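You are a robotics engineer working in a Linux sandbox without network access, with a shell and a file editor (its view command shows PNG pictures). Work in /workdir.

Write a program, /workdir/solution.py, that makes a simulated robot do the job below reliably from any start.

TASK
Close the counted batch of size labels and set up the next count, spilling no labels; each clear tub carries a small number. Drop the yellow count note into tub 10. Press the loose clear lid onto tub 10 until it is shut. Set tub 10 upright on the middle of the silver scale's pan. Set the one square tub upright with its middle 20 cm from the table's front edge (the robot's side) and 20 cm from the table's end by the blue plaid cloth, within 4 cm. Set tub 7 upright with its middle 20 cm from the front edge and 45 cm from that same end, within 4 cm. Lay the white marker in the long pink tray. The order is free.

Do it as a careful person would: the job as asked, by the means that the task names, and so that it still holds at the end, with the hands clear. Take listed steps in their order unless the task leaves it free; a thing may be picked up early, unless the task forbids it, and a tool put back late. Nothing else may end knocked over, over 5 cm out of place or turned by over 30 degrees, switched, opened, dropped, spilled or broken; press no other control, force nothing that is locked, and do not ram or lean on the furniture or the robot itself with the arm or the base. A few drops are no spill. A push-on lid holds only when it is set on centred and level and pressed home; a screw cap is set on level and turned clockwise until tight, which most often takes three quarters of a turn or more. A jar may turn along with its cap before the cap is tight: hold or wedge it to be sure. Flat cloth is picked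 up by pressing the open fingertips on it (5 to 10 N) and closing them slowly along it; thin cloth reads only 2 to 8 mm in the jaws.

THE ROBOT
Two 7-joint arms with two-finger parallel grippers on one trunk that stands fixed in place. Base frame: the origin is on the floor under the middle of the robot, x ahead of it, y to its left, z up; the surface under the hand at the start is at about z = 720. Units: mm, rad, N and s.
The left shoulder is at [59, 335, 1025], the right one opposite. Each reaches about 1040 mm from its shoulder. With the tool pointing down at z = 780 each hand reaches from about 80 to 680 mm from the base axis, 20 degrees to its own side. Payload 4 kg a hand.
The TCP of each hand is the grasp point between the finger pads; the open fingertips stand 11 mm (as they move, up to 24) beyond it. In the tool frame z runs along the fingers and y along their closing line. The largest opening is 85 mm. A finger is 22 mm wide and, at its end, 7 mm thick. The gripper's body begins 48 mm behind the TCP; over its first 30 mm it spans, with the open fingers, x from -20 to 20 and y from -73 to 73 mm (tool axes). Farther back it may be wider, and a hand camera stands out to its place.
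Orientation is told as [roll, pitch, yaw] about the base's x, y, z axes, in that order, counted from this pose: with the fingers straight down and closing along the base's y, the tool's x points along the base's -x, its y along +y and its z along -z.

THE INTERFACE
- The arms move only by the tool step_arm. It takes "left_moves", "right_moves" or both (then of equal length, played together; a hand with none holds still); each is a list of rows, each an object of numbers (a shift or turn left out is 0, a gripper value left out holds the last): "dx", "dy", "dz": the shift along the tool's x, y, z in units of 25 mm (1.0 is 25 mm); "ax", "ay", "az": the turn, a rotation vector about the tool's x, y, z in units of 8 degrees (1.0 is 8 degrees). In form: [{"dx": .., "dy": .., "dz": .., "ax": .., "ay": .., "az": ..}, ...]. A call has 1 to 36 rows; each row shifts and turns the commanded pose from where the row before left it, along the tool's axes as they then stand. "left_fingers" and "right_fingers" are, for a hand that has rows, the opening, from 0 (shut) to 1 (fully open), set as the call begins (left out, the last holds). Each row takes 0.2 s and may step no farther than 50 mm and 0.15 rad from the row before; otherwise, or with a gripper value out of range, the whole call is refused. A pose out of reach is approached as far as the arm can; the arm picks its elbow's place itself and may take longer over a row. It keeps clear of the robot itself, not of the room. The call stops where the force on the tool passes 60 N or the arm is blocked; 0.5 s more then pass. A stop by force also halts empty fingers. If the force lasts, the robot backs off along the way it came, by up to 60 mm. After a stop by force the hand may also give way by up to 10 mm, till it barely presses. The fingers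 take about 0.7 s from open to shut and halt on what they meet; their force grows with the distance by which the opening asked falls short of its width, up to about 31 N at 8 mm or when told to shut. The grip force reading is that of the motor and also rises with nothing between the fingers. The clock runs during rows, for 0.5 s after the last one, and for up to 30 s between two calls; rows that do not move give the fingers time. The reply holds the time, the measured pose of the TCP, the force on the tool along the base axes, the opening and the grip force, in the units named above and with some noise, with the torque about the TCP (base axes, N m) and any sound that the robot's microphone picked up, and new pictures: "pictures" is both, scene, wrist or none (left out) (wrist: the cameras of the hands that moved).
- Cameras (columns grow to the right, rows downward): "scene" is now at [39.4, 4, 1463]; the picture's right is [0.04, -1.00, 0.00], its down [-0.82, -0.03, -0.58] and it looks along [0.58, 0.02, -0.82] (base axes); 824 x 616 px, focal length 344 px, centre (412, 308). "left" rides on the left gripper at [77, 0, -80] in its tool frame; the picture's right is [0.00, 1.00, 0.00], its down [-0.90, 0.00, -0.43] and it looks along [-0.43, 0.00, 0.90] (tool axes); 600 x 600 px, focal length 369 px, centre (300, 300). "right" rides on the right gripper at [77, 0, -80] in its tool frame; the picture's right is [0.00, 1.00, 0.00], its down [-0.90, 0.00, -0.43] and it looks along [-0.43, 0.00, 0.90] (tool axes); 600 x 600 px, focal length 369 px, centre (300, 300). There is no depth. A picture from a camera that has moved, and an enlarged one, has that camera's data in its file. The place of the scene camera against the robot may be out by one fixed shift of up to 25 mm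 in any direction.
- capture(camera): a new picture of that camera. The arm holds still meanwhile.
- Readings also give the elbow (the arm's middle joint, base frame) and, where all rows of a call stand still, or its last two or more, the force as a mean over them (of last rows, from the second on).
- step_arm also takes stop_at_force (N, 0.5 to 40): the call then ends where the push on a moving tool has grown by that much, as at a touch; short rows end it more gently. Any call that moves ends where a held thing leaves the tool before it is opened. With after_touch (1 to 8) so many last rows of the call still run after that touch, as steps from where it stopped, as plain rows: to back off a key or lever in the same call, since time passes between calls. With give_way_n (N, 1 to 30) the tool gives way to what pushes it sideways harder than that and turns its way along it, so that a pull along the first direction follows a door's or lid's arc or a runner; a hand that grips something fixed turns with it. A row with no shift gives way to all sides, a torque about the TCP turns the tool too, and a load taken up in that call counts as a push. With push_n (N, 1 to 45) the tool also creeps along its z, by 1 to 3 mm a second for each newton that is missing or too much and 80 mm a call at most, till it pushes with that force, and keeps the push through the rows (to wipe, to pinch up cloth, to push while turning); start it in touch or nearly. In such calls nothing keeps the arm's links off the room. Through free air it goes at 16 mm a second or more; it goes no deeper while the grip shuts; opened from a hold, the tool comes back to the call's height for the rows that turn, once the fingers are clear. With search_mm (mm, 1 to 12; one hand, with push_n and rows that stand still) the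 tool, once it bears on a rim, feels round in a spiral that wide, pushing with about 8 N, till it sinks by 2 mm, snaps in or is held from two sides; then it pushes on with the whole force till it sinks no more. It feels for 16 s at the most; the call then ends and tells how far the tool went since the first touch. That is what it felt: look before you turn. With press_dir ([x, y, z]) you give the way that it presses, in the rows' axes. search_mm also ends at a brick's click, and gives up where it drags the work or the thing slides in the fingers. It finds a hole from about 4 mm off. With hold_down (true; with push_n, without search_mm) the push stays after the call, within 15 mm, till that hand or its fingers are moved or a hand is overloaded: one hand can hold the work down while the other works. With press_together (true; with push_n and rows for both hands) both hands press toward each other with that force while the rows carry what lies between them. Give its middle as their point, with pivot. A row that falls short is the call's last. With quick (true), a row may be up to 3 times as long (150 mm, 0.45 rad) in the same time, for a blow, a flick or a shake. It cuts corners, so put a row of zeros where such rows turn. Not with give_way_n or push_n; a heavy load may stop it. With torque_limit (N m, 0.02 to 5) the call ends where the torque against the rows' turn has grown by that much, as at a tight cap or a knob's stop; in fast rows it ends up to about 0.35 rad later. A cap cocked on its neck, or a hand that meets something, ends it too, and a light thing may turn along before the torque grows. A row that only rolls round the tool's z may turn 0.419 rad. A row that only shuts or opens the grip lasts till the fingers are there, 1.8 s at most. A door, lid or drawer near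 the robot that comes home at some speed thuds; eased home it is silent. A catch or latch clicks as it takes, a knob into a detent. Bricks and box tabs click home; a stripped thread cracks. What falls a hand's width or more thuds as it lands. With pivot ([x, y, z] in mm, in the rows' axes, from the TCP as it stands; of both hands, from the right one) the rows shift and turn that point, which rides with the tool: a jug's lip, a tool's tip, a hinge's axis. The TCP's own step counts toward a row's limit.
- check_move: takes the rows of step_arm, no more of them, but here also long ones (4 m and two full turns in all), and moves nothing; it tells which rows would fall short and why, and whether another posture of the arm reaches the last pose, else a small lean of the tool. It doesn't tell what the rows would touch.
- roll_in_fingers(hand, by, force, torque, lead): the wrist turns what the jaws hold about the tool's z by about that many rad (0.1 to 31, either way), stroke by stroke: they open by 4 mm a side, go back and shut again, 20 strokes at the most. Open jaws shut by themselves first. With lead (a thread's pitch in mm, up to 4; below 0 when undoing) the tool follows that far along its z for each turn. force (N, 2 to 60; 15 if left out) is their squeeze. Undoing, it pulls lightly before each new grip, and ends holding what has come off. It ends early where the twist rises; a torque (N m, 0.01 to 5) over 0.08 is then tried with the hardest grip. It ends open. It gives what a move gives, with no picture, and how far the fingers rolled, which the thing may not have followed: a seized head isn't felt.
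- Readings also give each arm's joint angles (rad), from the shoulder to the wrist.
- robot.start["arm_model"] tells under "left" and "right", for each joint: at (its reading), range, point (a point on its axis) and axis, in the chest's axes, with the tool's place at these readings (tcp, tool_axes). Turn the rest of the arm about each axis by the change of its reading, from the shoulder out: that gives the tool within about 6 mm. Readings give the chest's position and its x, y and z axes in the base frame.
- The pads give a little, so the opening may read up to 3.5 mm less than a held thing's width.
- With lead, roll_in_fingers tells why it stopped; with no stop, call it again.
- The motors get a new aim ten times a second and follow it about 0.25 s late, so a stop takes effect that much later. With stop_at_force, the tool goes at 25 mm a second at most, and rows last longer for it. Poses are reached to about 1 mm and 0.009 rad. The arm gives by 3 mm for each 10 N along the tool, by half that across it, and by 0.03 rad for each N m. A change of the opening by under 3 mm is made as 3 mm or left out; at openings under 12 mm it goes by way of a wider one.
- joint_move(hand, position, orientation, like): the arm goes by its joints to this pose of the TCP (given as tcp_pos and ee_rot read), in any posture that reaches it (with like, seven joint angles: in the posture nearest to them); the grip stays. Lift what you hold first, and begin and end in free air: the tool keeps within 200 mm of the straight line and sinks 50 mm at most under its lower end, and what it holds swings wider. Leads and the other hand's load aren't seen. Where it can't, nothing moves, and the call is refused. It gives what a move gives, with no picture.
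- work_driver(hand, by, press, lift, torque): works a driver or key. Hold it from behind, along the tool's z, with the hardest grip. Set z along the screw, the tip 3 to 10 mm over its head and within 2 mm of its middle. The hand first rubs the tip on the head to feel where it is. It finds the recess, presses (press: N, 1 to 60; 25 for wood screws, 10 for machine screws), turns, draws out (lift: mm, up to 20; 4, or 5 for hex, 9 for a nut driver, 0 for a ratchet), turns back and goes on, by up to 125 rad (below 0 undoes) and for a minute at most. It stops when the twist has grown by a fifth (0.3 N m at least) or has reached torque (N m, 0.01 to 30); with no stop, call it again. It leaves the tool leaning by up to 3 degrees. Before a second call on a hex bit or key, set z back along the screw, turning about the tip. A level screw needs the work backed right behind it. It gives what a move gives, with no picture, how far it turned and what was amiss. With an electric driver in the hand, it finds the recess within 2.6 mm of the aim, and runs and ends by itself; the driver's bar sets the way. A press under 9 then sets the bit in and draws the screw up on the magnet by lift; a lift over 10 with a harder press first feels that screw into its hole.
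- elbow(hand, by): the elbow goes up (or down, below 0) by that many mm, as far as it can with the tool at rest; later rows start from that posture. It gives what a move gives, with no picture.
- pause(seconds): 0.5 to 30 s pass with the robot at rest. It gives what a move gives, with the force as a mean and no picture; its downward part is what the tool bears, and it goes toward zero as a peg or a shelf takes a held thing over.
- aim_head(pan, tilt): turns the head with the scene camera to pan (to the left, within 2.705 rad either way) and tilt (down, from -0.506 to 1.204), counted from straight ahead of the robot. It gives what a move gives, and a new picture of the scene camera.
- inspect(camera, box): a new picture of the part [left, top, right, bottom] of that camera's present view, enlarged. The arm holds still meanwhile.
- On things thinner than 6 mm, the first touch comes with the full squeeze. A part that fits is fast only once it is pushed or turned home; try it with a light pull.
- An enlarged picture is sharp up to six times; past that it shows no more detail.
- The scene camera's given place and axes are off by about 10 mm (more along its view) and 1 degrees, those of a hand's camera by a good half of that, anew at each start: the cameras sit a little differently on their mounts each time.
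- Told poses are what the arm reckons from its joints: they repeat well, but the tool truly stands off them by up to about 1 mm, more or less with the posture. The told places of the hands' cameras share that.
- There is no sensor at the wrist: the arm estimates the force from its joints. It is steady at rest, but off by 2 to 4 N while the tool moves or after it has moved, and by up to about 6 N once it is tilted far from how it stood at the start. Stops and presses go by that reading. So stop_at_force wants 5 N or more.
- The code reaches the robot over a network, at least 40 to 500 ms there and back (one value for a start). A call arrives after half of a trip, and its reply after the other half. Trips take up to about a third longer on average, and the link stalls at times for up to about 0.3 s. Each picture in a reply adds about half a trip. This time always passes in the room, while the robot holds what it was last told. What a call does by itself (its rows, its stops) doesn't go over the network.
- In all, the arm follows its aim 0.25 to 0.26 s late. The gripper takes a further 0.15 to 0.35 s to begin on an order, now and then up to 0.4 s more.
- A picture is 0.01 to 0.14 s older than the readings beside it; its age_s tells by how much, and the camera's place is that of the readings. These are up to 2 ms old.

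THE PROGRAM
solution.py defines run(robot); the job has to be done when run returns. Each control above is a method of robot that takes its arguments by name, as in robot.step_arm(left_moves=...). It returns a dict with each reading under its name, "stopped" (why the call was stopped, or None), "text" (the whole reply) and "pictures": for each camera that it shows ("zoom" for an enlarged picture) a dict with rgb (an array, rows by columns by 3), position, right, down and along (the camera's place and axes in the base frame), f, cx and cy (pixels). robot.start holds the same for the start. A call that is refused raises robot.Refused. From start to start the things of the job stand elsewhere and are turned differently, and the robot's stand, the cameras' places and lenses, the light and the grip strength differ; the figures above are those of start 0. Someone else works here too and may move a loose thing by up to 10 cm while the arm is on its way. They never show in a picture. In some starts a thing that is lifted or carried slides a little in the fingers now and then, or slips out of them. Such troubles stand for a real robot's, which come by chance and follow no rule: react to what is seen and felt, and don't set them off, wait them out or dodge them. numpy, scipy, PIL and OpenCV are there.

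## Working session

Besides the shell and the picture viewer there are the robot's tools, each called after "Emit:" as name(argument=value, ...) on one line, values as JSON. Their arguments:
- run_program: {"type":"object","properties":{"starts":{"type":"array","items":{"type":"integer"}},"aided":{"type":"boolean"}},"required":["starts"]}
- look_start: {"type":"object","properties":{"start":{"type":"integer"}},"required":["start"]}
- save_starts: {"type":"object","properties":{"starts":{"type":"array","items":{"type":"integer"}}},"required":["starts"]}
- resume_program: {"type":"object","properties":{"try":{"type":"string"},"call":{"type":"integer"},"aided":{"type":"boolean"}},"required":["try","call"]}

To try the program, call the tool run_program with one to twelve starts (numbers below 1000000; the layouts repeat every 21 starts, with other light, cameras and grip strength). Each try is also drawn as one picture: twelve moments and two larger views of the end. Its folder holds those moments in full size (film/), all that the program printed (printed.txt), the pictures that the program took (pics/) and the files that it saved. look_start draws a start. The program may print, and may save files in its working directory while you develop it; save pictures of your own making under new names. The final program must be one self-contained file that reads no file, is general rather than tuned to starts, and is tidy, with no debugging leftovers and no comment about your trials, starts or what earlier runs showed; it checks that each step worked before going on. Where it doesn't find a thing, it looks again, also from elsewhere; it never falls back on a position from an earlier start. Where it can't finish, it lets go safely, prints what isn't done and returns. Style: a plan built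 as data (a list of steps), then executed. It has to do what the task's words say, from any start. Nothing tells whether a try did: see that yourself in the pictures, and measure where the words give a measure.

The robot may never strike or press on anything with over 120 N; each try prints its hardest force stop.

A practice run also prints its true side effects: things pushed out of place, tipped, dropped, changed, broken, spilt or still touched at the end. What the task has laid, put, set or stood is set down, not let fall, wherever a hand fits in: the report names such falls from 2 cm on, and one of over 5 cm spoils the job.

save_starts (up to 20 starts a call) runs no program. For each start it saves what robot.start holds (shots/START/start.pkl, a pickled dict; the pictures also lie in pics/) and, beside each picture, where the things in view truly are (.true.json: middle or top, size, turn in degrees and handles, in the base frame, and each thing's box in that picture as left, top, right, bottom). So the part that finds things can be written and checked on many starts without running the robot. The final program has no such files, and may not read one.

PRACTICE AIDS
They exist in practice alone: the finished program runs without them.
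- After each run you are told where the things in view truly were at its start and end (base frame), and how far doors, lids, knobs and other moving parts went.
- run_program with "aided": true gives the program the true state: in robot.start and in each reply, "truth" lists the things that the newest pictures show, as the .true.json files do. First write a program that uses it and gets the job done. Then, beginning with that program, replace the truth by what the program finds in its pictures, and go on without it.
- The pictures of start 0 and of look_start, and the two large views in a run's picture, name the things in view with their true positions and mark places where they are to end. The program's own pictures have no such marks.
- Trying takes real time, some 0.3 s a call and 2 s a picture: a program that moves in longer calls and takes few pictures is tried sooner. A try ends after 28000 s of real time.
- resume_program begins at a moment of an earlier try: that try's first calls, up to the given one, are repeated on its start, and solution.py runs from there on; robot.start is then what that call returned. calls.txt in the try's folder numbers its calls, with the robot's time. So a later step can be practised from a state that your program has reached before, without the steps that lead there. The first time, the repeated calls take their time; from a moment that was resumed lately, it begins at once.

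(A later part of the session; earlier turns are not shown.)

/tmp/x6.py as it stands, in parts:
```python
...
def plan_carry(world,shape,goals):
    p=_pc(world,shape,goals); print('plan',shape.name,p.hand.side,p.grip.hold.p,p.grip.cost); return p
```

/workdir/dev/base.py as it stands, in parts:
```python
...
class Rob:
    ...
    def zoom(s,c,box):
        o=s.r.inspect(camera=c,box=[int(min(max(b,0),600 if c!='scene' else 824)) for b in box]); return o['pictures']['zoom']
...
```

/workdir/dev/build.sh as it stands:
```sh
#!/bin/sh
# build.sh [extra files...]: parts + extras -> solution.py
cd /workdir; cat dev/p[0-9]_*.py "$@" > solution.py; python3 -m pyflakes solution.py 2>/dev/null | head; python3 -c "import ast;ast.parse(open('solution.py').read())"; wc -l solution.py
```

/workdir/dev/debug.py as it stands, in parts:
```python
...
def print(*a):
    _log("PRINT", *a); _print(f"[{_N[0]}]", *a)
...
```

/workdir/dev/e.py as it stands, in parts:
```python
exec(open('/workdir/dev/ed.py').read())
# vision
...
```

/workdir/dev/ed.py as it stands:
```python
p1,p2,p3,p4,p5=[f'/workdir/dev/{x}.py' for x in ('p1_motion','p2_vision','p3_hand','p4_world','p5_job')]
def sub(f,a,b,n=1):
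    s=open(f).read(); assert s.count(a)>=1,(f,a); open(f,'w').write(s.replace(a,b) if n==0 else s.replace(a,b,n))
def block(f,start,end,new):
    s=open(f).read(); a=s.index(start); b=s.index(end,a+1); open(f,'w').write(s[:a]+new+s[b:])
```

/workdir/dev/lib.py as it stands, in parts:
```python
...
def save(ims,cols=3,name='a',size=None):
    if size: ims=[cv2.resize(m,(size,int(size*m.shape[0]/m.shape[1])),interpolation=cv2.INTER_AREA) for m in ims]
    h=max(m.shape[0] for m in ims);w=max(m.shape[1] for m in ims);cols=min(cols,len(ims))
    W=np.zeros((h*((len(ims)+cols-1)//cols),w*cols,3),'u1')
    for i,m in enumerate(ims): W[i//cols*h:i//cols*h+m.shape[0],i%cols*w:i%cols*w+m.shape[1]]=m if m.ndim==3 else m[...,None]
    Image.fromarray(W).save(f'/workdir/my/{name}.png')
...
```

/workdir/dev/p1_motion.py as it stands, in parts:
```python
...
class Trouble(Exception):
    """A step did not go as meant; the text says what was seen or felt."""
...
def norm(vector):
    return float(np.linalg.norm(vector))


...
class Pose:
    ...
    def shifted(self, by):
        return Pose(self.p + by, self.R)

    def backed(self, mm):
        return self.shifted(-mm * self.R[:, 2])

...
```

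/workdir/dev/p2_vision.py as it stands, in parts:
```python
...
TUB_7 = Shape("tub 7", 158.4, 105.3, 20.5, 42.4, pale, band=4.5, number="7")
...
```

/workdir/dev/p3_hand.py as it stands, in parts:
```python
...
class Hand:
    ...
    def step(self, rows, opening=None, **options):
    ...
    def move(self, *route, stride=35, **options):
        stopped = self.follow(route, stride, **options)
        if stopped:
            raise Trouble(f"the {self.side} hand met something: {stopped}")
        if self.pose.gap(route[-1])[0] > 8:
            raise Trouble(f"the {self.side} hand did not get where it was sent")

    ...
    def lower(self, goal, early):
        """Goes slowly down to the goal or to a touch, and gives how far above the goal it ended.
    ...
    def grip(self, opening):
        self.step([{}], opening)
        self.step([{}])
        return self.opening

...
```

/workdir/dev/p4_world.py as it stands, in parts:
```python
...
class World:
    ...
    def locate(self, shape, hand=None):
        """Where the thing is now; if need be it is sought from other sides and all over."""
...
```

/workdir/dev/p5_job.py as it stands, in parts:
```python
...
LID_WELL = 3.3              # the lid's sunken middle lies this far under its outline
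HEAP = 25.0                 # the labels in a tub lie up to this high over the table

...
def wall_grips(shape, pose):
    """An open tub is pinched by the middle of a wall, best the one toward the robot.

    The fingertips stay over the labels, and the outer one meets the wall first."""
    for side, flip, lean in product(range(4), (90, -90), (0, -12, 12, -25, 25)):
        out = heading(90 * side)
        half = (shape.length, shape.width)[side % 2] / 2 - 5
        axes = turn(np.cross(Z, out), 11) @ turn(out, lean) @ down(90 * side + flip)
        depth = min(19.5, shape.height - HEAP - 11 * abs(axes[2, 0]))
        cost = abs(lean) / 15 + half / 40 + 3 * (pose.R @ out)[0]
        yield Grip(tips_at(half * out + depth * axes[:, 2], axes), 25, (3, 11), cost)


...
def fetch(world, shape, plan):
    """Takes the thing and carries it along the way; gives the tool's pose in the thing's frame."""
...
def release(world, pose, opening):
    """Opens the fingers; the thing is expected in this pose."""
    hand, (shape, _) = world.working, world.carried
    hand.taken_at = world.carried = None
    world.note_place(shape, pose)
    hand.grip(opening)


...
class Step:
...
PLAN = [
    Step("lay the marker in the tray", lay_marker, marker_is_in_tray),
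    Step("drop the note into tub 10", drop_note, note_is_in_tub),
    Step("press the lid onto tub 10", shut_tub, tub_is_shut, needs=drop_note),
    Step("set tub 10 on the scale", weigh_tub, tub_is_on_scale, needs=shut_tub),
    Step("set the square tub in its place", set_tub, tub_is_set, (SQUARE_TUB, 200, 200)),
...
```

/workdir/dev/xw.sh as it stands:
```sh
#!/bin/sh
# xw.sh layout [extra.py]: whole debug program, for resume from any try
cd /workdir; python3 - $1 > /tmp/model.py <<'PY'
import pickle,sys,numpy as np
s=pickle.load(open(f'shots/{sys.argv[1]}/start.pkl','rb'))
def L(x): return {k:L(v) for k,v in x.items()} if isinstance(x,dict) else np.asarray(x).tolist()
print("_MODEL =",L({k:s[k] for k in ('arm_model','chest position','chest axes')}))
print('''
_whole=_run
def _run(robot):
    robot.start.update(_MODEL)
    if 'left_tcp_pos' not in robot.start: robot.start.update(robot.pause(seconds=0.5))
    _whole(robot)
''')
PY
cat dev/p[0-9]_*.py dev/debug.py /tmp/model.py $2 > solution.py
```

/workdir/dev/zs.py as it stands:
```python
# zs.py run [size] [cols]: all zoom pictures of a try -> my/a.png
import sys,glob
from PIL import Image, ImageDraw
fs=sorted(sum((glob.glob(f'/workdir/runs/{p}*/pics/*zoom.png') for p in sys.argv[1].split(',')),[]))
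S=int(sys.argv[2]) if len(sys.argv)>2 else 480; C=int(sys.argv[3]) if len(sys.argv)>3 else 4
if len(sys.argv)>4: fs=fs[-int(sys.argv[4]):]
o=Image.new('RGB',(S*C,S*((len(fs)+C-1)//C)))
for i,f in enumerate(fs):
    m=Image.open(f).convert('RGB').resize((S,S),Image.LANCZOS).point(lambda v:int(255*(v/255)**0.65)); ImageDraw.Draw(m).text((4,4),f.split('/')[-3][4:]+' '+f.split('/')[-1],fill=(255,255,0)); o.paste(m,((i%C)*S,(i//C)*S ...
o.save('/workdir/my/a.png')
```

Emit:
resume_program(try="095_start63003", call=302)

```text
start 63003: the program ran to its end; ended at 668 s after 8 calls; force stops 0; side effects: none; picture: runs/100_start63003/film.png
truly, at the start (base frame, mm): count note middle [490.0, 310.0, 721.0], its own corners [[461.0, 323.0, 722.0], [476.0, 282.0, 722.0], [519.0, 297.0, 720.0], [504.0, 338.0, 720.0]], 100% lying open; number 10 tub middle [378.0, 97.0, 749.0], turned -96.0 degrees; kitchen scale pan top [438.0, -250.0, 738.0], turned -90.0 degrees; marker pen middle [684.0, 58.0, 727.0], turned -37.0 degrees; pen tray top [576.0, -185.0, 724.0], turned -90.0 degrees; number 7 tub middle [778.0, -34.0, 742.0], turned -101.0 degrees; square number 8 tub middle [699.0, 257.0, 756.0], turned -90.0 degrees; xxxl size label middle [642.0, 232.0, 728.0], its own corners [[648.0, 244.0, 730.0], [636.0, 244.0, 725.0], [635.0, 220.0, 726.0], [648.0, 220.0, 733.0]], 100% lying open; xxxl size label middle [650.0, 264.0, 729.0], its own corners [[659.0, 274.0, 730.0], [645.0, 277.0, 729.0], [641.0, 253.0, 728.0], [654.0, 251.0, 730.0]], 100% lying open; xxxl size label middle [647.0, 293.0, 727.0], its own corners [[653.0, 306.0, 725.0], [639.0, 304.0, 725.0], [642.0, 280.0, 727.0], [656.0, 282.0, 728.0]], 100% lying open; xxxl size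 label middle [655.0, 286.0, 730.0], its own corners [[659.0, 272.0, 731.0], [668.0, 282.0, 733.0], [652.0, 299.0, 728.0], [642.0, 289.0, 728.0]], 100% lying open; xxxl size label middle [657.0, 258.0, 731.0], its own corners [[649.0, 247.0, 732.0], [643.0, 260.0, 732.0], [665.0, 269.0, 730.0], [671.0, 256.0, 730.0]], 100% lying open; xxxl size label middle [648.0, 224.0, 729.0], its own corners [[644.0, 237.0, 727.0], [657.0, 235.0, 731.0], [653.0, 211.0, 731.0], [640.0, 213.0, 728.0]], 100% lying open; xxxl size label middle [650.0, 283.0, 726.0], its own corners [[662.0, 275.0, 726.0], [649.0, 269.0, 728.0], [639.0, 290.0, 725.0], [652.0, 296.0, 726.0]], 100% lying open; xxl size label middle [651.0, 248.0, 727.0], its own corners [[653.0, 234.0, 726.0], [640.0, 240.0, 725.0], [649.0, 262.0, 728.0], [662.0, 256.0, 728.0]], 100% lying open; xxxl size label middle [661.0, 257.0, 732.0], its own corners [[648.0, 255.0, 733.0], [657.0, 244.0, 734.0], [675.0, 260.0, 730.0], [665.0, 271.0, 731.0]], 100% lying open
truly, at the end (base frame, mm): count note middle [482.0, -221.0, 760.0], its own corners [[458.0, -231.0, 742.0], [501.0, -241.0, 745.0], [506.0, -211.0, 779.0], [463.0, -201.0, 777.0]], 76% lying open; number 10 tub middle [436.0, -245.0, 767.0], turned -89.0 degrees; kitchen scale pan top [438.0, -250.0, 738.0], turned -90.0 degrees; marker pen middle [577.0, -190.0, 731.0], turned 0.0 degrees; pen tray top [575.0, -185.0, 724.0], turned -90.0 degrees; number 7 tub middle [778.0, -34.0, 742.0], turned -101.0 degrees; square number 8 tub middle [483.0, 350.0, 756.0], turned -90.0 degrees; marker cap middle [576.0, -134.0, 732.0], turned 0.0 degrees; eraser middle [704.0, 12.0, 723.0], turned -57.0 degrees; stray blank label middle [702.0, 42.0, 721.0], its own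 corners [[690.0, 35.0, 721.0], [702.0, 28.0, 721.0], [714.0, 50.0, 721.0], [701.0, 56.0, 721.0]], 100% lying open; long pink tray middle [575.0, -185.0, 725.0], turned -90.0 degrees; tub lid middle [436.0, -246.0, 796.0], turned -90.0 degrees; kitchen scale middle [420.0, -250.0, 729.0], turned -90.0 degrees; blank label middle [769.0, 104.0, 725.0], its own corners [[781.0, 111.0, 726.0], [769.0, 118.0, 723.0], [757.0, 97.0, 725.0], [769.0, 90.0, 727.0]], 100% lying open; xxxl size label middle [516.0, 293.0, 729.0], its own corners [[504.0, 301.0, 730.0], [503.0, 287.0, 728.0], [527.0, 286.0, 728.0], [528.0, 299.0, 730.0]], 100% lying open; xxxl size label middle [500.0, 297.0, 731.0], its own corners [[507.0, 309.0, 735.0], [514.0, 298.0, 730.0], [494.0, 285.0, 728.0], [487.0, 297.0, 731.0]], 100% lying open
[2] False
[2] it found no way there; nothing moved
[2] True
calls 7 cpu 0
```

```bash
cd /workdir && python3 dev/zs.py 100 900 2 2; for f in $(ls runs/100*/pics/*zoom.json | tail -2); do cat $f; echo; done
```

```text
{"position": [400.5, 20.2, 759.9], "right": [0.1295, 0.9915, -0.0025], "down": [0.0277, -0.0011, 0.9996], "along": [0.9912, -0.1295, -0.0277], "f": 1580.1, "cx": 317.1, "cy": 325.7, "age_s": 0.028}
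```

View /workdir/my/a.png

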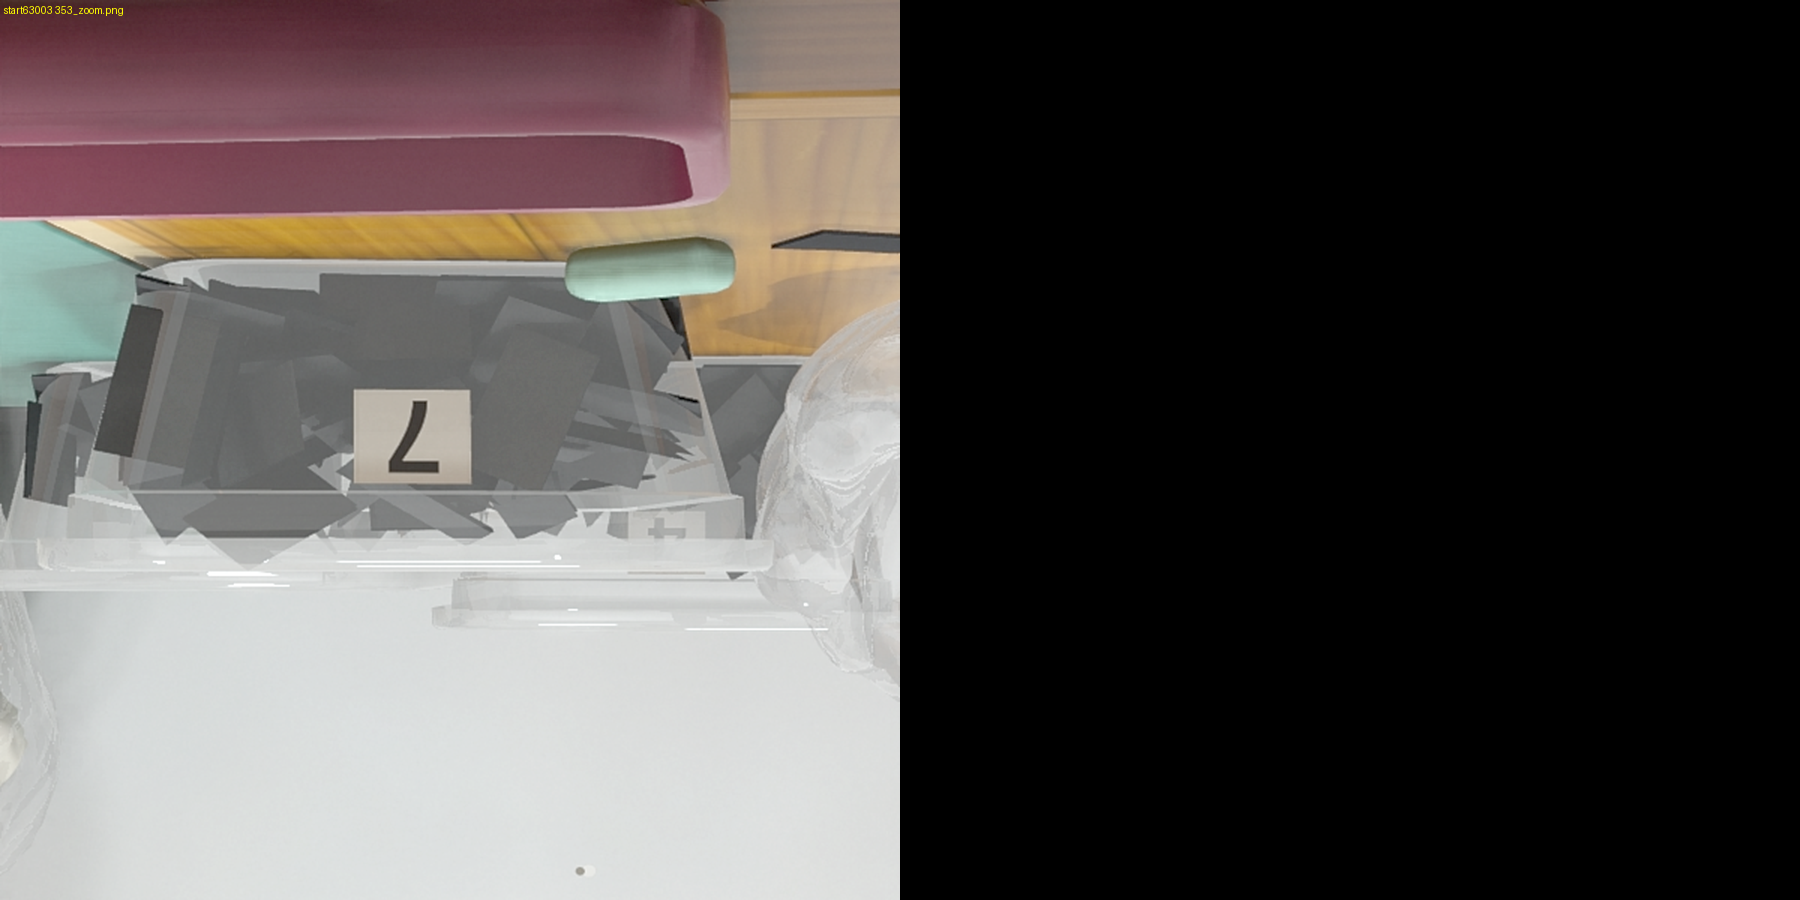

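```bash
cd /workdir && python3 - <<'E'
exec(open('dev/ed.py').read())
sub(p5,"HEAP = 25.0                 # the labels in a tub lie up to this high over the table","HEAP = 35.5                 # the labels in a tub lie up to this high over the table")
sub(p5,"axes), 25, (3, 11), cost)","axes), 20, (3, 11), cost)")
E
cat > dev/x_t7.py <<'E'
def _again(world):
    for k in range(3):
        pose = world.locate(TUB_7)
        plan = plan_carry(world, TUB_7, [pose]); world.grips_tried.clear()
        landing = plan.goal @ fetch(world, TUB_7, plan)
        h = plan.hand
        box = dict(camera=h.side, box=[175, 260, 425, 510])
        up = h.pose
        h.move(up.shifted(20 * Z), up.shifted(20 * Z - 100 * X), up.shifted(20 * Z), up, stride=20)
        world.link("inspect", **box)
        short = h.lower(landing.shifted(Z), early=4)
        print(k, h.side, np.degrees(world.link.readings[h.side + "_ee_rot"]).round(), "z", landing.p[2].round(1), "w", h.opening, "short", round(short, 1))
        release(world, plan.goal, plan.grip.opening)
        h.move(h.pose.backed(30), stride=10)
    world.locate(TUB_7)
    world.done = True
PLAN[:] = [Step("tub 7 thrice", _again, lambda w: getattr(w, "done", False))]
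E
dev/build.sh dev/debug.py dev/x_t7.py
```

```text
1709 solution.py
```

Emit:
run_program(starts=[63003,63019,42000,10518,21018,63020])

```text
start 63003: the program ran to its end; ended at 213 s after 110 calls; force stops 0; side effects: none; picture: runs/101_start63003/film.png
truly, at the start (base frame, mm): count note middle [490.0, 310.0, 721.0], its own corners [[461.0, 323.0, 722.0], [476.0, 282.0, 722.0], [519.0, 297.0, 720.0], [504.0, 338.0, 720.0]], 100% lying open; number 10 tub middle [378.0, 97.0, 749.0], turned -96.0 degrees; kitchen scale pan top [438.0, -250.0, 738.0], turned -90.0 degrees; marker pen middle [684.0, 58.0, 727.0], turned -37.0 degrees; pen tray top [576.0, -185.0, 724.0], turned -90.0 degrees; number 7 tub middle [778.0, -34.0, 742.0], turned -101.0 degrees; square number 8 tub middle [699.0, 257.0, 756.0], turned -90.0 degrees; xxxl size label middle [642.0, 232.0, 728.0], its own corners [[648.0, 244.0, 730.0], [636.0, 244.0, 725.0], [635.0, 220.0, 726.0], [648.0, 220.0, 733.0]], 100% lying open; xxxl size label middle [650.0, 264.0, 729.0], its own corners [[659.0, 274.0, 730.0], [645.0, 277.0, 729.0], [641.0, 253.0, 728.0], [654.0, 251.0, 730.0]], 100% lying open; xxxl size label middle [647.0, 293.0, 727.0], its own corners [[653.0, 306.0, 725.0], [639.0, 304.0, 725.0], [642.0, 280.0, 727.0], [656.0, 282.0, 728.0]], 100% lying open; xxxl size label middle [655.0, 286.0, 730.0], its own corners [[659.0, 272.0, 731.0], [668.0, 282.0, 733.0], [652.0, 299.0, 728.0], [642.0, 289.0, 728.0]], 100% lying open; xxxl size label middle [657.0, 258.0, 731.0], its own corners [[649.0, 247.0, 732.0], [643.0, 260.0, 732.0], [665.0, 269.0, 730.0], [671.0, 256.0, 730.0]], 100% lying open; xxxl size label middle [648.0, 224.0, 729.0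], its own corners [[644.0, 237.0, 727.0], [657.0, 235.0, 731.0], [653.0, 211.0, 731.0], [640.0, 213.0, 728.0]], 100% lying open; xxxl size label middle [650.0, 283.0, 726.0], its own corners [[662.0, 275.0, 726.0], [649.0, 269.0, 728.0], [639.0, 290.0, 725.0], [652.0, 296.0, 726.0]], 100% lying open; xxl size label middle [651.0, 248.0, 727.0], its own corners [[653.0, 234.0, 726.0], [640.0, 240.0, 725.0], [649.0, 262.0, 728.0], [662.0, 256.0, 728.0]], 100% lying open; xxxl size label middle [661.0, 257.0, 732.0], its own corners [[648.0, 255.0, 733.0], [657.0, 244.0, 734.0], [675.0, 260.0, 730.0], [665.0, 271.0, 731.0]], 100% lying open
truly, at the end (base frame, mm): count note middle [490.0, 310.0, 721.0], its own corners [[461.0, 323.0, 722.0], [476.0, 282.0, 722.0], [519.0, 297.0, 720.0], [504.0, 338.0, 720.0]], 100% lying open; number 10 tub middle [378.0, 97.0, 749.0], turned -96.0 degrees; kitchen scale pan top [438.0, -250.0, 738.0], turned -90.0 degrees; marker pen middle [684.0, 58.0, 727.0], turned -37.0 degrees; pen tray top [576.0, -185.0, 724.0], turned -90.0 degrees; number 7 tub middle [779.0, -34.0, 742.0], turned -101.0 degrees; square number 8 tub middle [699.0, 257.0, 756.0], turned -90.0 degrees; kitchen scale tare button middle [334.0, -305.0, 739.0], slid to -0.0 (shut 0.0, open 2.0); kitchen scale middle [420.0, -250.0, 729.0], turned -90.0 degrees; filled mailing bag middle [670.0, -363.0, 765.0]
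truly, parts that move: kitchen scale tare button slides from 0 (shut) to 2 (open) mm: -0 at the start, -0 to -0 on the way, -0 at the end
[55] 0 right [  11.    0. -101.] z 777.9 w 7.2 short 0.2
[78] 1 right [  11.    0. -100.] z 779.4 w 7.2 short -0.4
[101] 2 right [  11.    0. -100.] z 778.6 w 7.2 short -0.3
[110] All steps are done.
calls 110 cpu 32

start 63019: the program ran to its end; ended at 181 s after 108 calls; force stops 0; side effects: none; picture: runs/101_start63019/film.png
truly, at the start (base frame, mm): count note middle [540.0, 310.0, 721.0], its own corners [[511.0, 323.0, 722.0], [526.0, 282.0, 722.0], [569.0, 297.0, 720.0], [554.0, 338.0, 720.0]], 100% lying open; number 10 tub middle [465.0, 86.0, 749.0], turned -118.0 degrees; kitchen scale pan top [488.0, -250.0, 738.0], turned -90.0 degrees; marker pen middle [734.0, 58.0, 727.0], turned -37.0 degrees; pen tray top [625.0, -185.0, 724.0], turned -90.0 degrees; number 7 tub middle [828.0, -34.0, 742.0], turned -101.0 degrees; square number 8 tub middle [750.0, 256.0, 756.0], turned -90.0 degrees; kitchen scale middle [470.0, -250.0, 729.0], turned -90.0 degrees; long pink tray middle [625.0, -185.0, 725.0], turned -90.0 degrees; tub lid middle [500.0, -70.0, 723.0], turned -90.0 degrees; kitchen scale tare button middle [384.0, -305.0, 739.0], slid to -0.0 (shut 0.0, open 2.0); xxxl size label middle [692.0, 232.0, 728.0], its own corners [[699.0, 244.0, 730.0], [686.0, 243.0, 725.0], [685.0, 220.0, 726.0], [698.0, 220.0, 733.0]], 100% lying open; xxxl size label middle [698.0, 224.0, 729.0], its own corners [[694.0, 237.0, 727.0], [707.0, 235.0, 731.0], [703.0, 211.0, 731.0], [690.0, 213.0, 728.0]], 100% lying open; xxxl size label middle [700.0, 264.0, 729.0], its own corners [[709.0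, 274.0, 730.0], [695.0, 277.0, 729.0], [691.0, 253.0, 728.0], [704.0, 251.0, 730.0]], 100% lying open; xxl size label middle [701.0, 248.0, 727.0], its own corners [[703.0, 234.0, 726.0], [690.0, 240.0, 725.0], [699.0, 262.0, 728.0], [712.0, 256.0, 728.0]], 100% lying open; xxxl size label middle [707.0, 258.0, 731.0], its own corners [[699.0, 247.0, 732.0], [693.0, 259.0, 732.0], [715.0, 269.0, 730.0], [721.0, 256.0, 730.0]], 100% lying open
truly, at the end (base frame, mm): count note middle [540.0, 310.0, 721.0], its own corners [[511.0, 323.0, 722.0], [526.0, 282.0, 722.0], [569.0, 297.0, 720.0], [554.0, 338.0, 720.0]], 100% lying open; number 10 tub middle [465.0, 86.0, 749.0], turned -118.0 degrees; kitchen scale pan top [488.0, -250.0, 738.0], turned -90.0 degrees; marker pen middle [734.0, 58.0, 727.0], turned -37.0 degrees; pen tray top [625.0, -185.0, 724.0], turned -90.0 degrees; number 7 tub middle [833.0, -34.0, 742.0], turned -101.0 degrees; square number 8 tub middle [750.0, 256.0, 756.0], turned -90.0 degrees; kitchen scale tare button middle [384.0, -305.0, 739.0], slid to -0.0 (shut 0.0, open 2.0); kitchen scale middle [470.0, -250.0, 729.0], turned -90.0 degrees
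truly, parts that move: kitchen scale tare button slides from 0 (shut) to 2 (open) mm: -0 at the start, -0 to -0 on the way, -0 at the end
[56] 0 right [ 11.  12. -98.] z 780.0 w 7.1 short 0.4
[77] 1 right [ 11.  12. -98.] z 780.6 w 7.1 short -0.6
[98] 2 right [ 11.  12. -98.] z 781.5 w 7.1 short -0.1
[108] All steps are done.
calls 108 cpu 32

start 42000: the program ran to its end; ended at 178 s after 110 calls; force stops 0; side effects: none; picture: runs/101_start42000/film.png
truly, at the start (base frame, mm): count note middle [490.0, 260.0, 721.0], its own corners [[461.0, 273.0, 722.0], [476.0, 232.0, 722.0], [519.0, 247.0, 720.0], [504.0, 288.0, 720.0]], 100% lying open; number 10 tub middle [490.0, 40.0, 749.0], turned -90.0 degrees; kitchen scale pan top [438.0, -300.0, 738.0], turned -90.0 degrees; marker pen middle [684.0, 8.0, 727.0], turned -37.0 degrees; pen tray top [575.0, -299.0, 724.0], turned 92.0 degrees; number 7 tub middle [778.0, -84.0, 742.0], turned -101.0 degrees; square number 8 tub middle [699.0, 207.0, 756.0], turned -90.0 degrees; xxxl size label middle [650.0, 214.0, 729.0], its own corners [[659.0, 224.0, 730.0], [645.0, 227.0, 729.0], [641.0, 203.0, 728.0], [654.0, 201.0, 730.0]], 100% lying open; xxxl size label middle [642.0, 182.0, 728.0], its own corners [[648.0, 194.0, 730.0], [636.0, 194.0, 725.0], [635.0, 170.0, 726.0], [648.0, 170.0, 733.0]], 100% lying open; kitchen scale middle [420.0, -300.0, 729.0], turned -90.0 degrees; xxxl size label middle [655.0, 236.0, 730.0], its own corners [[659.0, 222.0, 731.0], [668.0, 232.0, 733.0], [652.0, 249.0, 728.0], [642.0, 239.0, 728.0]], 100% lying open; xxxl size label middle [647.0, 243.0, 727.0], its own corners [[653.0, 256.0, 725.0], [639.0, 254.0, 725.0], [642.0, 230.0, 727.0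], [656.0, 232.0, 728.0]], 100% lying open; xxxl size label middle [657.0, 208.0, 731.0], its own corners [[649.0, 197.0, 732.0], [643.0, 210.0, 732.0], [665.0, 219.0, 730.0], [671.0, 206.0, 730.0]], 100% lying open; tub lid middle [450.0, -120.0, 723.0], turned -90.0 degrees; xxxl size label middle [661.0, 207.0, 732.0], its own corners [[648.0, 205.0, 733.0], [657.0, 194.0, 734.0], [675.0, 210.0, 730.0], [665.0, 221.0, 731.0]], 100% lying open; xxxl size label middle [648.0, 174.0, 729.0], its own corners [[644.0, 187.0, 727.0], [657.0, 185.0, 731.0], [653.0, 161.0, 731.0], [640.0, 163.0, 728.0]], 100% lying open
truly, at the end (base frame, mm): count note middle [490.0, 260.0, 721.0], its own corners [[461.0, 273.0, 722.0], [476.0, 232.0, 722.0], [519.0, 247.0, 720.0], [504.0, 288.0, 720.0]], 100% lying open; number 10 tub middle [490.0, 40.0, 749.0], turned -90.0 degrees; kitchen scale pan top [438.0, -300.0, 738.0], turned -90.0 degrees; marker pen middle [684.0, 8.0, 727.0], turned -37.0 degrees; pen tray top [575.0, -299.0, 724.0], turned 92.0 degrees; number 7 tub middle [785.0, -88.0, 742.0], turned -101.0 degrees; work table top [665.0, -350.0, 720.0], turned -90.0 degrees; square number 8 tub middle [699.0, 207.0, 756.0], turned -90.0 degrees; kitchen scale tare button middle [334.0, -355.0, 739.0], slid to -0.0 (shut 0.0, open 2.0); count slip middle [580.0, -481.0, 724.0], its own corners [[592.0, -489.0, 725.0], [586.0, -468.0, 725.0], [569.0, -473.0, 725.0], [575.0, -494.0, 725.0]], 100% lying open; kitchen scale middle [420.0, -300.0, 729.0], turned -90.0 degrees; filled mailing bag middle [670.0, -413.0, 765.0]; long pink tray middle [575.0, -299.0, 725.0], turned 92.0 degrees
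truly, parts that move: kitchen scale tare button slides from 0 (shut) to 2 (open) mm: -0 at the start, -0 to -0 on the way, -0 at the end
[56] 0 right [  11.    0. -101.] z 778.5 w 7.1 short 0.1
[78] 1 right [  11.   -0. -101.] z 779.4 w 7.1 short 0.7
[101] 2 right [  11.   -0. -101.] z 779.4 w 7.1 short -0.3
[110] All steps are done.
calls 110 cpu 32

start 10518: the program ran to its end; ended at 186 s after 108 calls; force stops 0; side effects: none; picture: runs/101_start10518/film.png
truly, at the start (base frame, mm): count note middle [540.0, 310.0, 721.0], its own corners [[511.0, 323.0, 722.0], [526.0, 282.0, 722.0], [569.0, 297.0, 720.0], [554.0, 338.0, 720.0]], 100% lying open; number 10 tub middle [487.0, 102.0, 749.0], turned -87.0 degrees; kitchen scale pan top [488.0, -250.0, 738.0], turned -90.0 degrees; marker pen middle [734.0, 58.0, 727.0], turned -37.0 degrees; pen tray top [625.0, -185.0, 724.0], turned -90.0 degrees; number 7 tub middle [828.0, -34.0, 742.0], turned -101.0 degrees; square number 8 tub middle [750.0, 256.0, 756.0], turned -90.0 degrees; kitchen scale middle [470.0, -250.0, 729.0], turned -90.0 degrees; long pink tray middle [625.0, -185.0, 725.0], turned -90.0 degrees; tub lid middle [500.0, -70.0, 723.0], turned -90.0 degrees; kitchen scale tare button middle [384.0, -305.0, 739.0], slid to -0.0 (shut 0.0, open 2.0); filled mailing bag middle [720.0, -363.0, 765.0]; count slip middle [626.0, -3.0, 724.0], its own corners [[615.0, 5.0, 725.0], [620.0, -16.0, 725.0], [638.0, -12.0, 725.0], [633.0, 10.0, 725.0]], 100% lying open; xxxl size label middle [698.0, 293.0, 727.0], its own corners [[703.0, 306.0, 725.0], [689.0, 304.0, 725.0], [692.0, 280.0, 727.0], [706.0, 282.0, 728.0]], 100% lying open; xxxl size label middle [700.0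, 264.0, 729.0], its own corners [[709.0, 274.0, 730.0], [695.0, 277.0, 729.0], [691.0, 253.0, 728.0], [704.0, 251.0, 730.0]], 100% lying open; xxxl size label middle [692.0, 232.0, 728.0], its own corners [[699.0, 244.0, 730.0], [686.0, 243.0, 725.0], [685.0, 220.0, 726.0], [698.0, 220.0, 733.0]], 100% lying open
truly, at the end (base frame, mm): count note middle [540.0, 310.0, 721.0], its own corners [[511.0, 323.0, 722.0], [526.0, 282.0, 722.0], [569.0, 297.0, 720.0], [554.0, 338.0, 720.0]], 100% lying open; number 10 tub middle [487.0, 102.0, 749.0], turned -87.0 degrees; kitchen scale pan top [488.0, -250.0, 738.0], turned -90.0 degrees; marker pen middle [734.0, 58.0, 727.0], turned -37.0 degrees; pen tray top [625.0, -185.0, 724.0], turned -90.0 degrees; number 7 tub middle [835.0, -33.0, 742.0], turned -101.0 degrees; square number 8 tub middle [750.0, 256.0, 756.0], turned -90.0 degrees; kitchen scale tare button middle [384.0, -305.0, 739.0], slid to -0.0 (shut 0.0, open 2.0); kitchen scale middle [470.0, -250.0, 729.0], turned -90.0 degrees
truly, parts that move: kitchen scale tare button slides from 0 (shut) to 2 (open) mm: -0 at the start, -0 to -0 on the way, -0 at the end
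[56] 0 right [ 11.  12. -99.] z 780.1 w 7.1 short 0.8
[77] 1 right [ 12.  12. -99.] z 780.4 w 7.1 short 0.3
[98] 2 right [ 11.  12. -99.] z 781.8 w 7.1 short 0.0
[108] All steps are done.
calls 108 cpu 33

start 21018: the program ran to its end; ended at 201 s after 108 calls; force stops 0; side effects: none; picture: runs/101_start21018/film.png
truly, at the start (base frame, mm): count note middle [540.0, 310.0, 721.0], its own corners [[511.0, 323.0, 722.0], [526.0, 282.0, 722.0], [569.0, 297.0, 720.0], [554.0, 338.0, 720.0]], 100% lying open; number 10 tub middle [487.0, 102.0, 749.0], turned -87.0 degrees; kitchen scale pan top [488.0, -250.0, 738.0], turned -90.0 degrees; marker pen middle [734.0, 58.0, 727.0], turned -37.0 degrees; pen tray top [626.0, -185.0, 724.0], turned -90.0 degrees; number 7 tub middle [828.0, -34.0, 742.0], turned -101.0 degrees; work table top [715.0, -300.0, 720.0], turned -90.0 degrees; square number 8 tub middle [749.0, 257.0, 756.0], turned -90.0 degrees; kitchen scale middle [470.0, -250.0, 729.0], turned -90.0 degrees; tub lid middle [500.0, -70.0, 723.0], turned -90.0 degrees; kitchen scale tare button middle [384.0, -305.0, 739.0], slid to -0.0 (shut 0.0, open 2.0); long pink tray middle [626.0, -185.0, 725.0], turned -90.0 degrees; count slip middle [627.0, -3.0, 724.0], its own corners [[615.0, 5.0, 725.0], [620.0, -16.0, 725.0], [638.0, -11.0, 725.0], [633.0, 10.0, 725.0]], 100% lying open; xxxl size label middle [692.0, 232.0, 728.0], its own corners [[698.0, 244.0, 730.0], [686.0, 244.0, 725.0], [685.0, 220.0, 726.0], [698.0, 220.0, 733.0]], 100% lying open; xxxl size label middle [700.0, 264.0, 729.0], its own corners [[709.0, 274.0, 730.0], [695.0, 277.0, 729.0], [691.0, 253.0, 728.0], [704.0, 251.0, 730.0]], 100% lying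 open; xxxl size label middle [697.0, 293.0, 727.0], its own corners [[703.0, 306.0, 725.0], [689.0, 304.0, 725.0], [692.0, 280.0, 727.0], [706.0, 282.0, 728.0]], 100% lying open
truly, at the end (base frame, mm): count note middle [540.0, 310.0, 721.0], its own corners [[511.0, 323.0, 722.0], [526.0, 282.0, 722.0], [569.0, 297.0, 720.0], [554.0, 338.0, 720.0]], 100% lying open; number 10 tub middle [487.0, 102.0, 749.0], turned -87.0 degrees; kitchen scale pan top [488.0, -250.0, 738.0], turned -90.0 degrees; marker pen middle [734.0, 58.0, 727.0], turned -37.0 degrees; pen tray top [626.0, -185.0, 724.0], turned -90.0 degrees; number 7 tub middle [833.0, -34.0, 742.0], turned -101.0 degrees; work table top [715.0, -300.0, 720.0], turned -90.0 degrees; square number 8 tub middle [749.0, 257.0, 756.0], turned -90.0 degrees; kitchen scale tare button middle [384.0, -305.0, 739.0], slid to -0.0 (shut 0.0, open 2.0); kitchen scale middle [470.0, -250.0, 729.0], turned -90.0 degrees
truly, parts that move: kitchen scale tare button slides from 0 (shut) to 2 (open) mm: -0 at the start, -0 to -0 on the way, -0 at the end
[56] 0 right [ 12.  12. -99.] z 781.3 w 7.2 short -0.6
[77] 1 right [ 11.  12. -99.] z 780.8 w 7.2 short -0.2
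[98] 2 right [ 11.  12. -99.] z 780.4 w 7.2 short -0.7
[108] All steps are done.
calls 108 cpu 33

start 63020: the program ran to its end; ended at 194 s after 109 calls; force stops 0; side effects: none; picture: runs/101_start63020/film.png
truly, at the start (base frame, mm): count note middle [540.0, 260.0, 721.0], its own corners [[511.0, 273.0, 722.0], [526.0, 232.0, 722.0], [569.0, 247.0, 720.0], [554.0, 288.0, 720.0]], 100% lying open; number 10 tub middle [484.0, 52.0, 749.0], turned -82.0 degrees; kitchen scale pan top [488.0, -300.0, 738.0], turned -90.0 degrees; marker pen middle [734.0, 8.0, 727.0], turned -37.0 degrees; pen tray top [626.0, -235.0, 724.0], turned -90.0 degrees; number 7 tub middle [828.0, -84.0, 742.0], turned -101.0 degrees; work table top [715.0, -350.0, 720.0], turned -90.0 degrees; square number 8 tub middle [749.0, 207.0, 756.0], turned -90.0 degrees; xxxl size label middle [697.0, 243.0, 727.0], its own corners [[703.0, 256.0, 725.0], [689.0, 254.0, 725.0], [692.0, 230.0, 727.0], [706.0, 232.0, 728.0]], 100% lying open; xxxl size label middle [700.0, 214.0, 729.0], its own corners [[709.0, 224.0, 730.0], [695.0, 227.0, 729.0], [691.0, 203.0, 728.0], [704.0, 201.0, 730.0]], 100% lying open; xxxl size label middle [705.0, 236.0, 730.0], its own corners [[709.0, 222.0, 731.0], [718.0, 232.0, 733.0], [702.0, 249.0, 728.0], [692.0, 239.0, 728.0]], 100% lying open; xxxl size label middle [700.0, 233.0, 726.0], its own corners [[712.0, 225.0, 726.0], [699.0, 219.0, 728.0], [689.0, 240.0, 725.0], [702.0, 246.0, 726.0]], 100% lying open; xxxl size label middle [692.0, 182.0, 728.0], its own corners [[698.0, 194.0, 730.0], [686.0, 194.0, 725.0], [685.0, 170.0, 726.0], [698.0, 170.0, 733.0]], 100% lying open; xxxl size label middle [707.0, 208.0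, 731.0], its own corners [[699.0, 197.0, 732.0], [693.0, 210.0, 732.0], [715.0, 219.0, 730.0], [721.0, 206.0, 730.0]], 100% lying open; xxl size label middle [701.0, 198.0, 727.0], its own corners [[703.0, 184.0, 726.0], [690.0, 190.0, 725.0], [699.0, 212.0, 728.0], [712.0, 206.0, 728.0]], 100% lying open; xxxl size label middle [711.0, 207.0, 732.0], its own corners [[698.0, 205.0, 733.0], [707.0, 194.0, 734.0], [725.0, 210.0, 730.0], [715.0, 221.0, 731.0]], 100% lying open
truly, at the end (base frame, mm): count note middle [540.0, 260.0, 721.0], its own corners [[511.0, 273.0, 722.0], [526.0, 232.0, 722.0], [569.0, 247.0, 720.0], [554.0, 288.0, 720.0]], 100% lying open; number 10 tub middle [484.0, 52.0, 749.0], turned -82.0 degrees; kitchen scale pan top [488.0, -300.0, 738.0], turned -90.0 degrees; marker pen middle [734.0, 8.0, 727.0], turned -37.0 degrees; pen tray top [626.0, -235.0, 724.0], turned -90.0 degrees; number 7 tub middle [830.0, -83.0, 742.0], turned -101.0 degrees; work table top [715.0, -350.0, 720.0], turned -90.0 degrees; square number 8 tub middle [749.0, 207.0, 756.0], turned -90.0 degrees; kitchen scale tare button middle [384.0, -355.0, 739.0], slid to -0.0 (shut 0.0, open 2.0); kitchen scale middle [470.0, -300.0, 729.0], turned -90.0 degrees; filled mailing bag middle [720.0, -413.0, 765.0]
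truly, parts that move: kitchen scale tare button slides from 0 (shut) to 2 (open) mm: -0 at the start, -0 to -0 on the way, -0 at the end
[55] 0 right [  11.    0. -101.] z 779.7 w 7.2 short -0.1
[77] 1 right [  11.   -0. -101.] z 779.2 w 7.2 short 0.0
[99] 2 right [  11.   -0. -101.] z 779.3 w 7.2 short -1.8
[109] All steps are done.
calls 109 cpu 31
```

```bash
cd /workdir && cp dev/final_v3.py solution.py && python3 - <<'E'
import glob
from PIL import Image, ImageDraw
runs=sorted(glob.glob('runs/101*')); S=330
o=Image.new('RGB',(S*6,S*3))
for i,r in enumerate(runs):
    z=sorted(glob.glob(r+'/pics/*zoom.png'))[-3:]
    fs=sorted(f for f in glob.glob(r+'/pics/*.png') if 'left' in f[-10:] or 'right' in f[-10:])
    for j,f in enumerate((z[0],z[2],fs[-1])):
        m=Image.open(f).convert('RGB')
        if j==2: m=m.crop((120,60,480,420))
        m=m.resize((S,S),Image.LANCZOS); ImageDraw.Draw(m).text((4,4),r[-5:],fill=(255,255,0)); o.paste(m,(i*S,j*S))
o.save('my/a.png')
E
```

```text
(no output)
```

View /workdir/my/a.png

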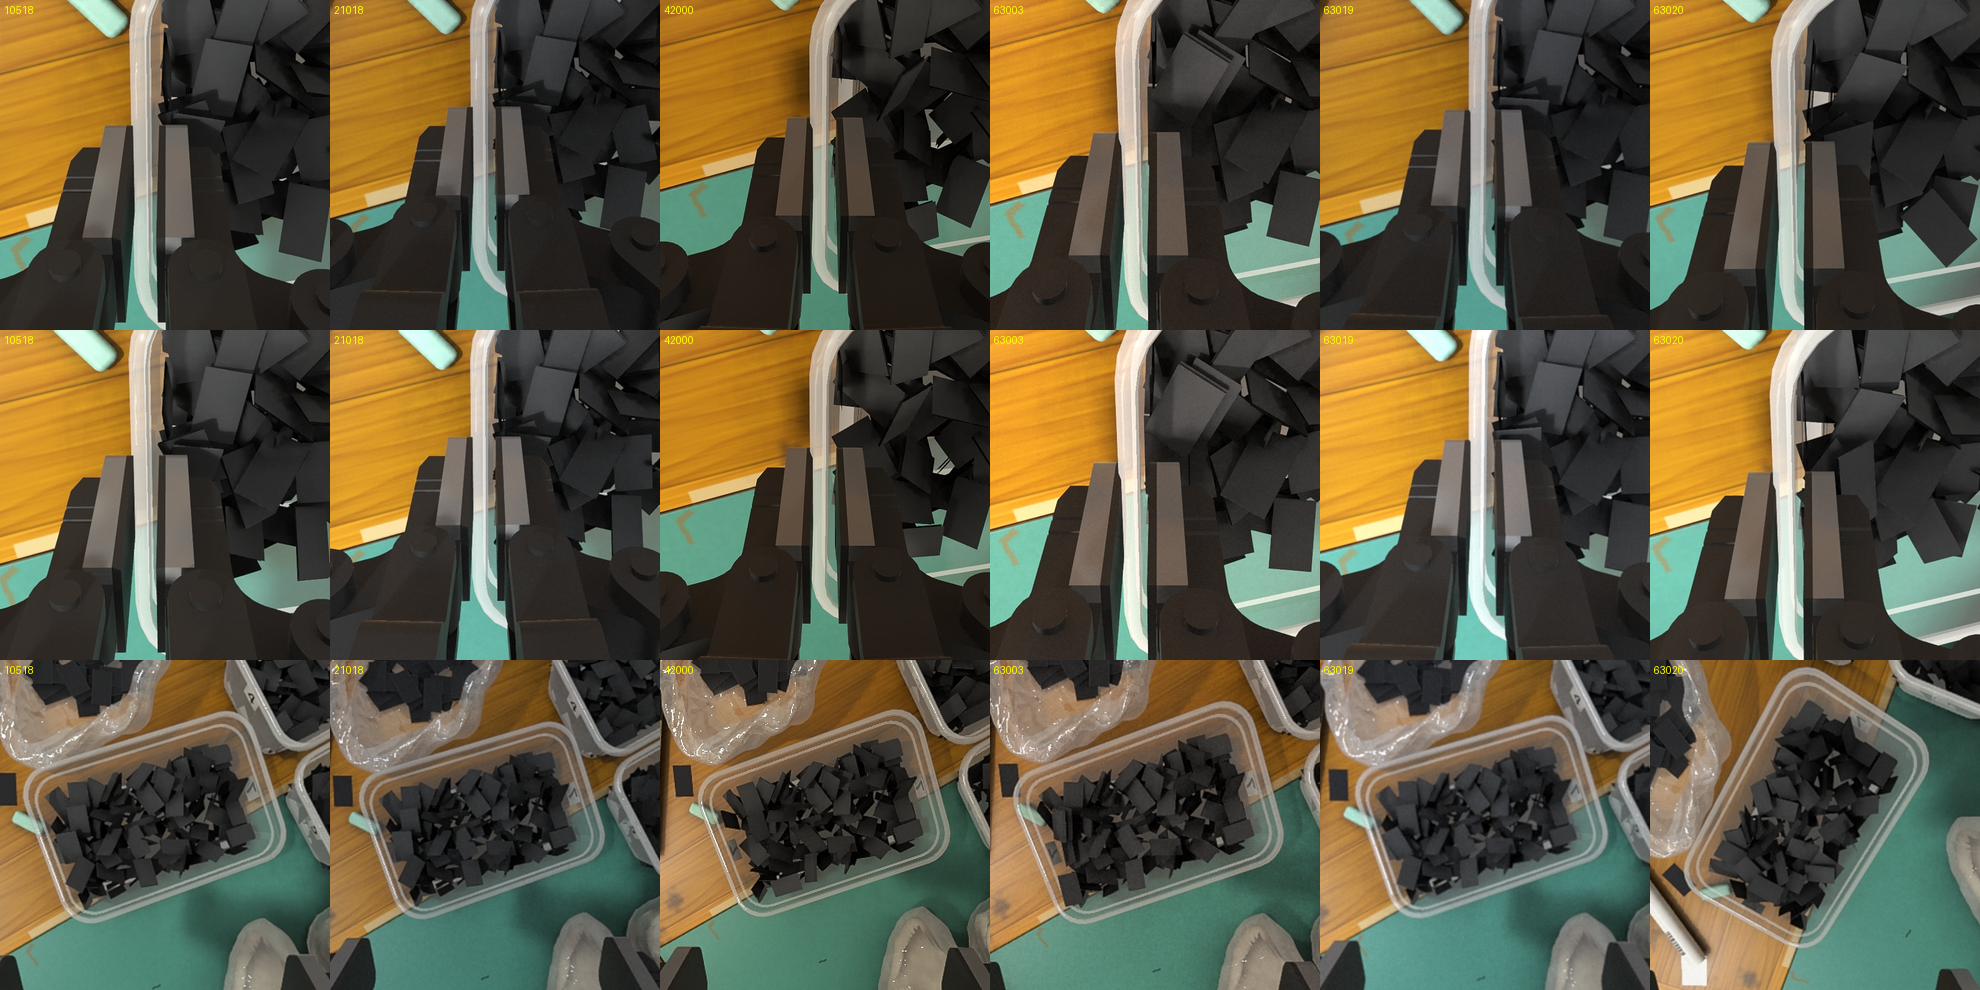

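```bash
cd /workdir && cat > dev/x_drop7.py <<'E'
_move = Hand.move; _DROPS = [60, 110]
def _dropping(self, *route, **k):
    if k.get("stride") == 20 and self.taken_at is not None and _DROPS:
        d = route[0].p - self.pose.p
        _move(self, self.pose.shifted(d / norm(d) * _DROPS.pop(0)), stride=20)
        print("drop at", self.pose.p)
        self.step([{}], 20); self.taken_at = None
        raise Trouble("dropped on purpose")
    return _move(self, *route, **k)
Hand.move = _dropping
PLAN[:] = PLAN[-1:]
E
dev/xw.sh 3 dev/x_drop7.py
```

```text
(no output)
```

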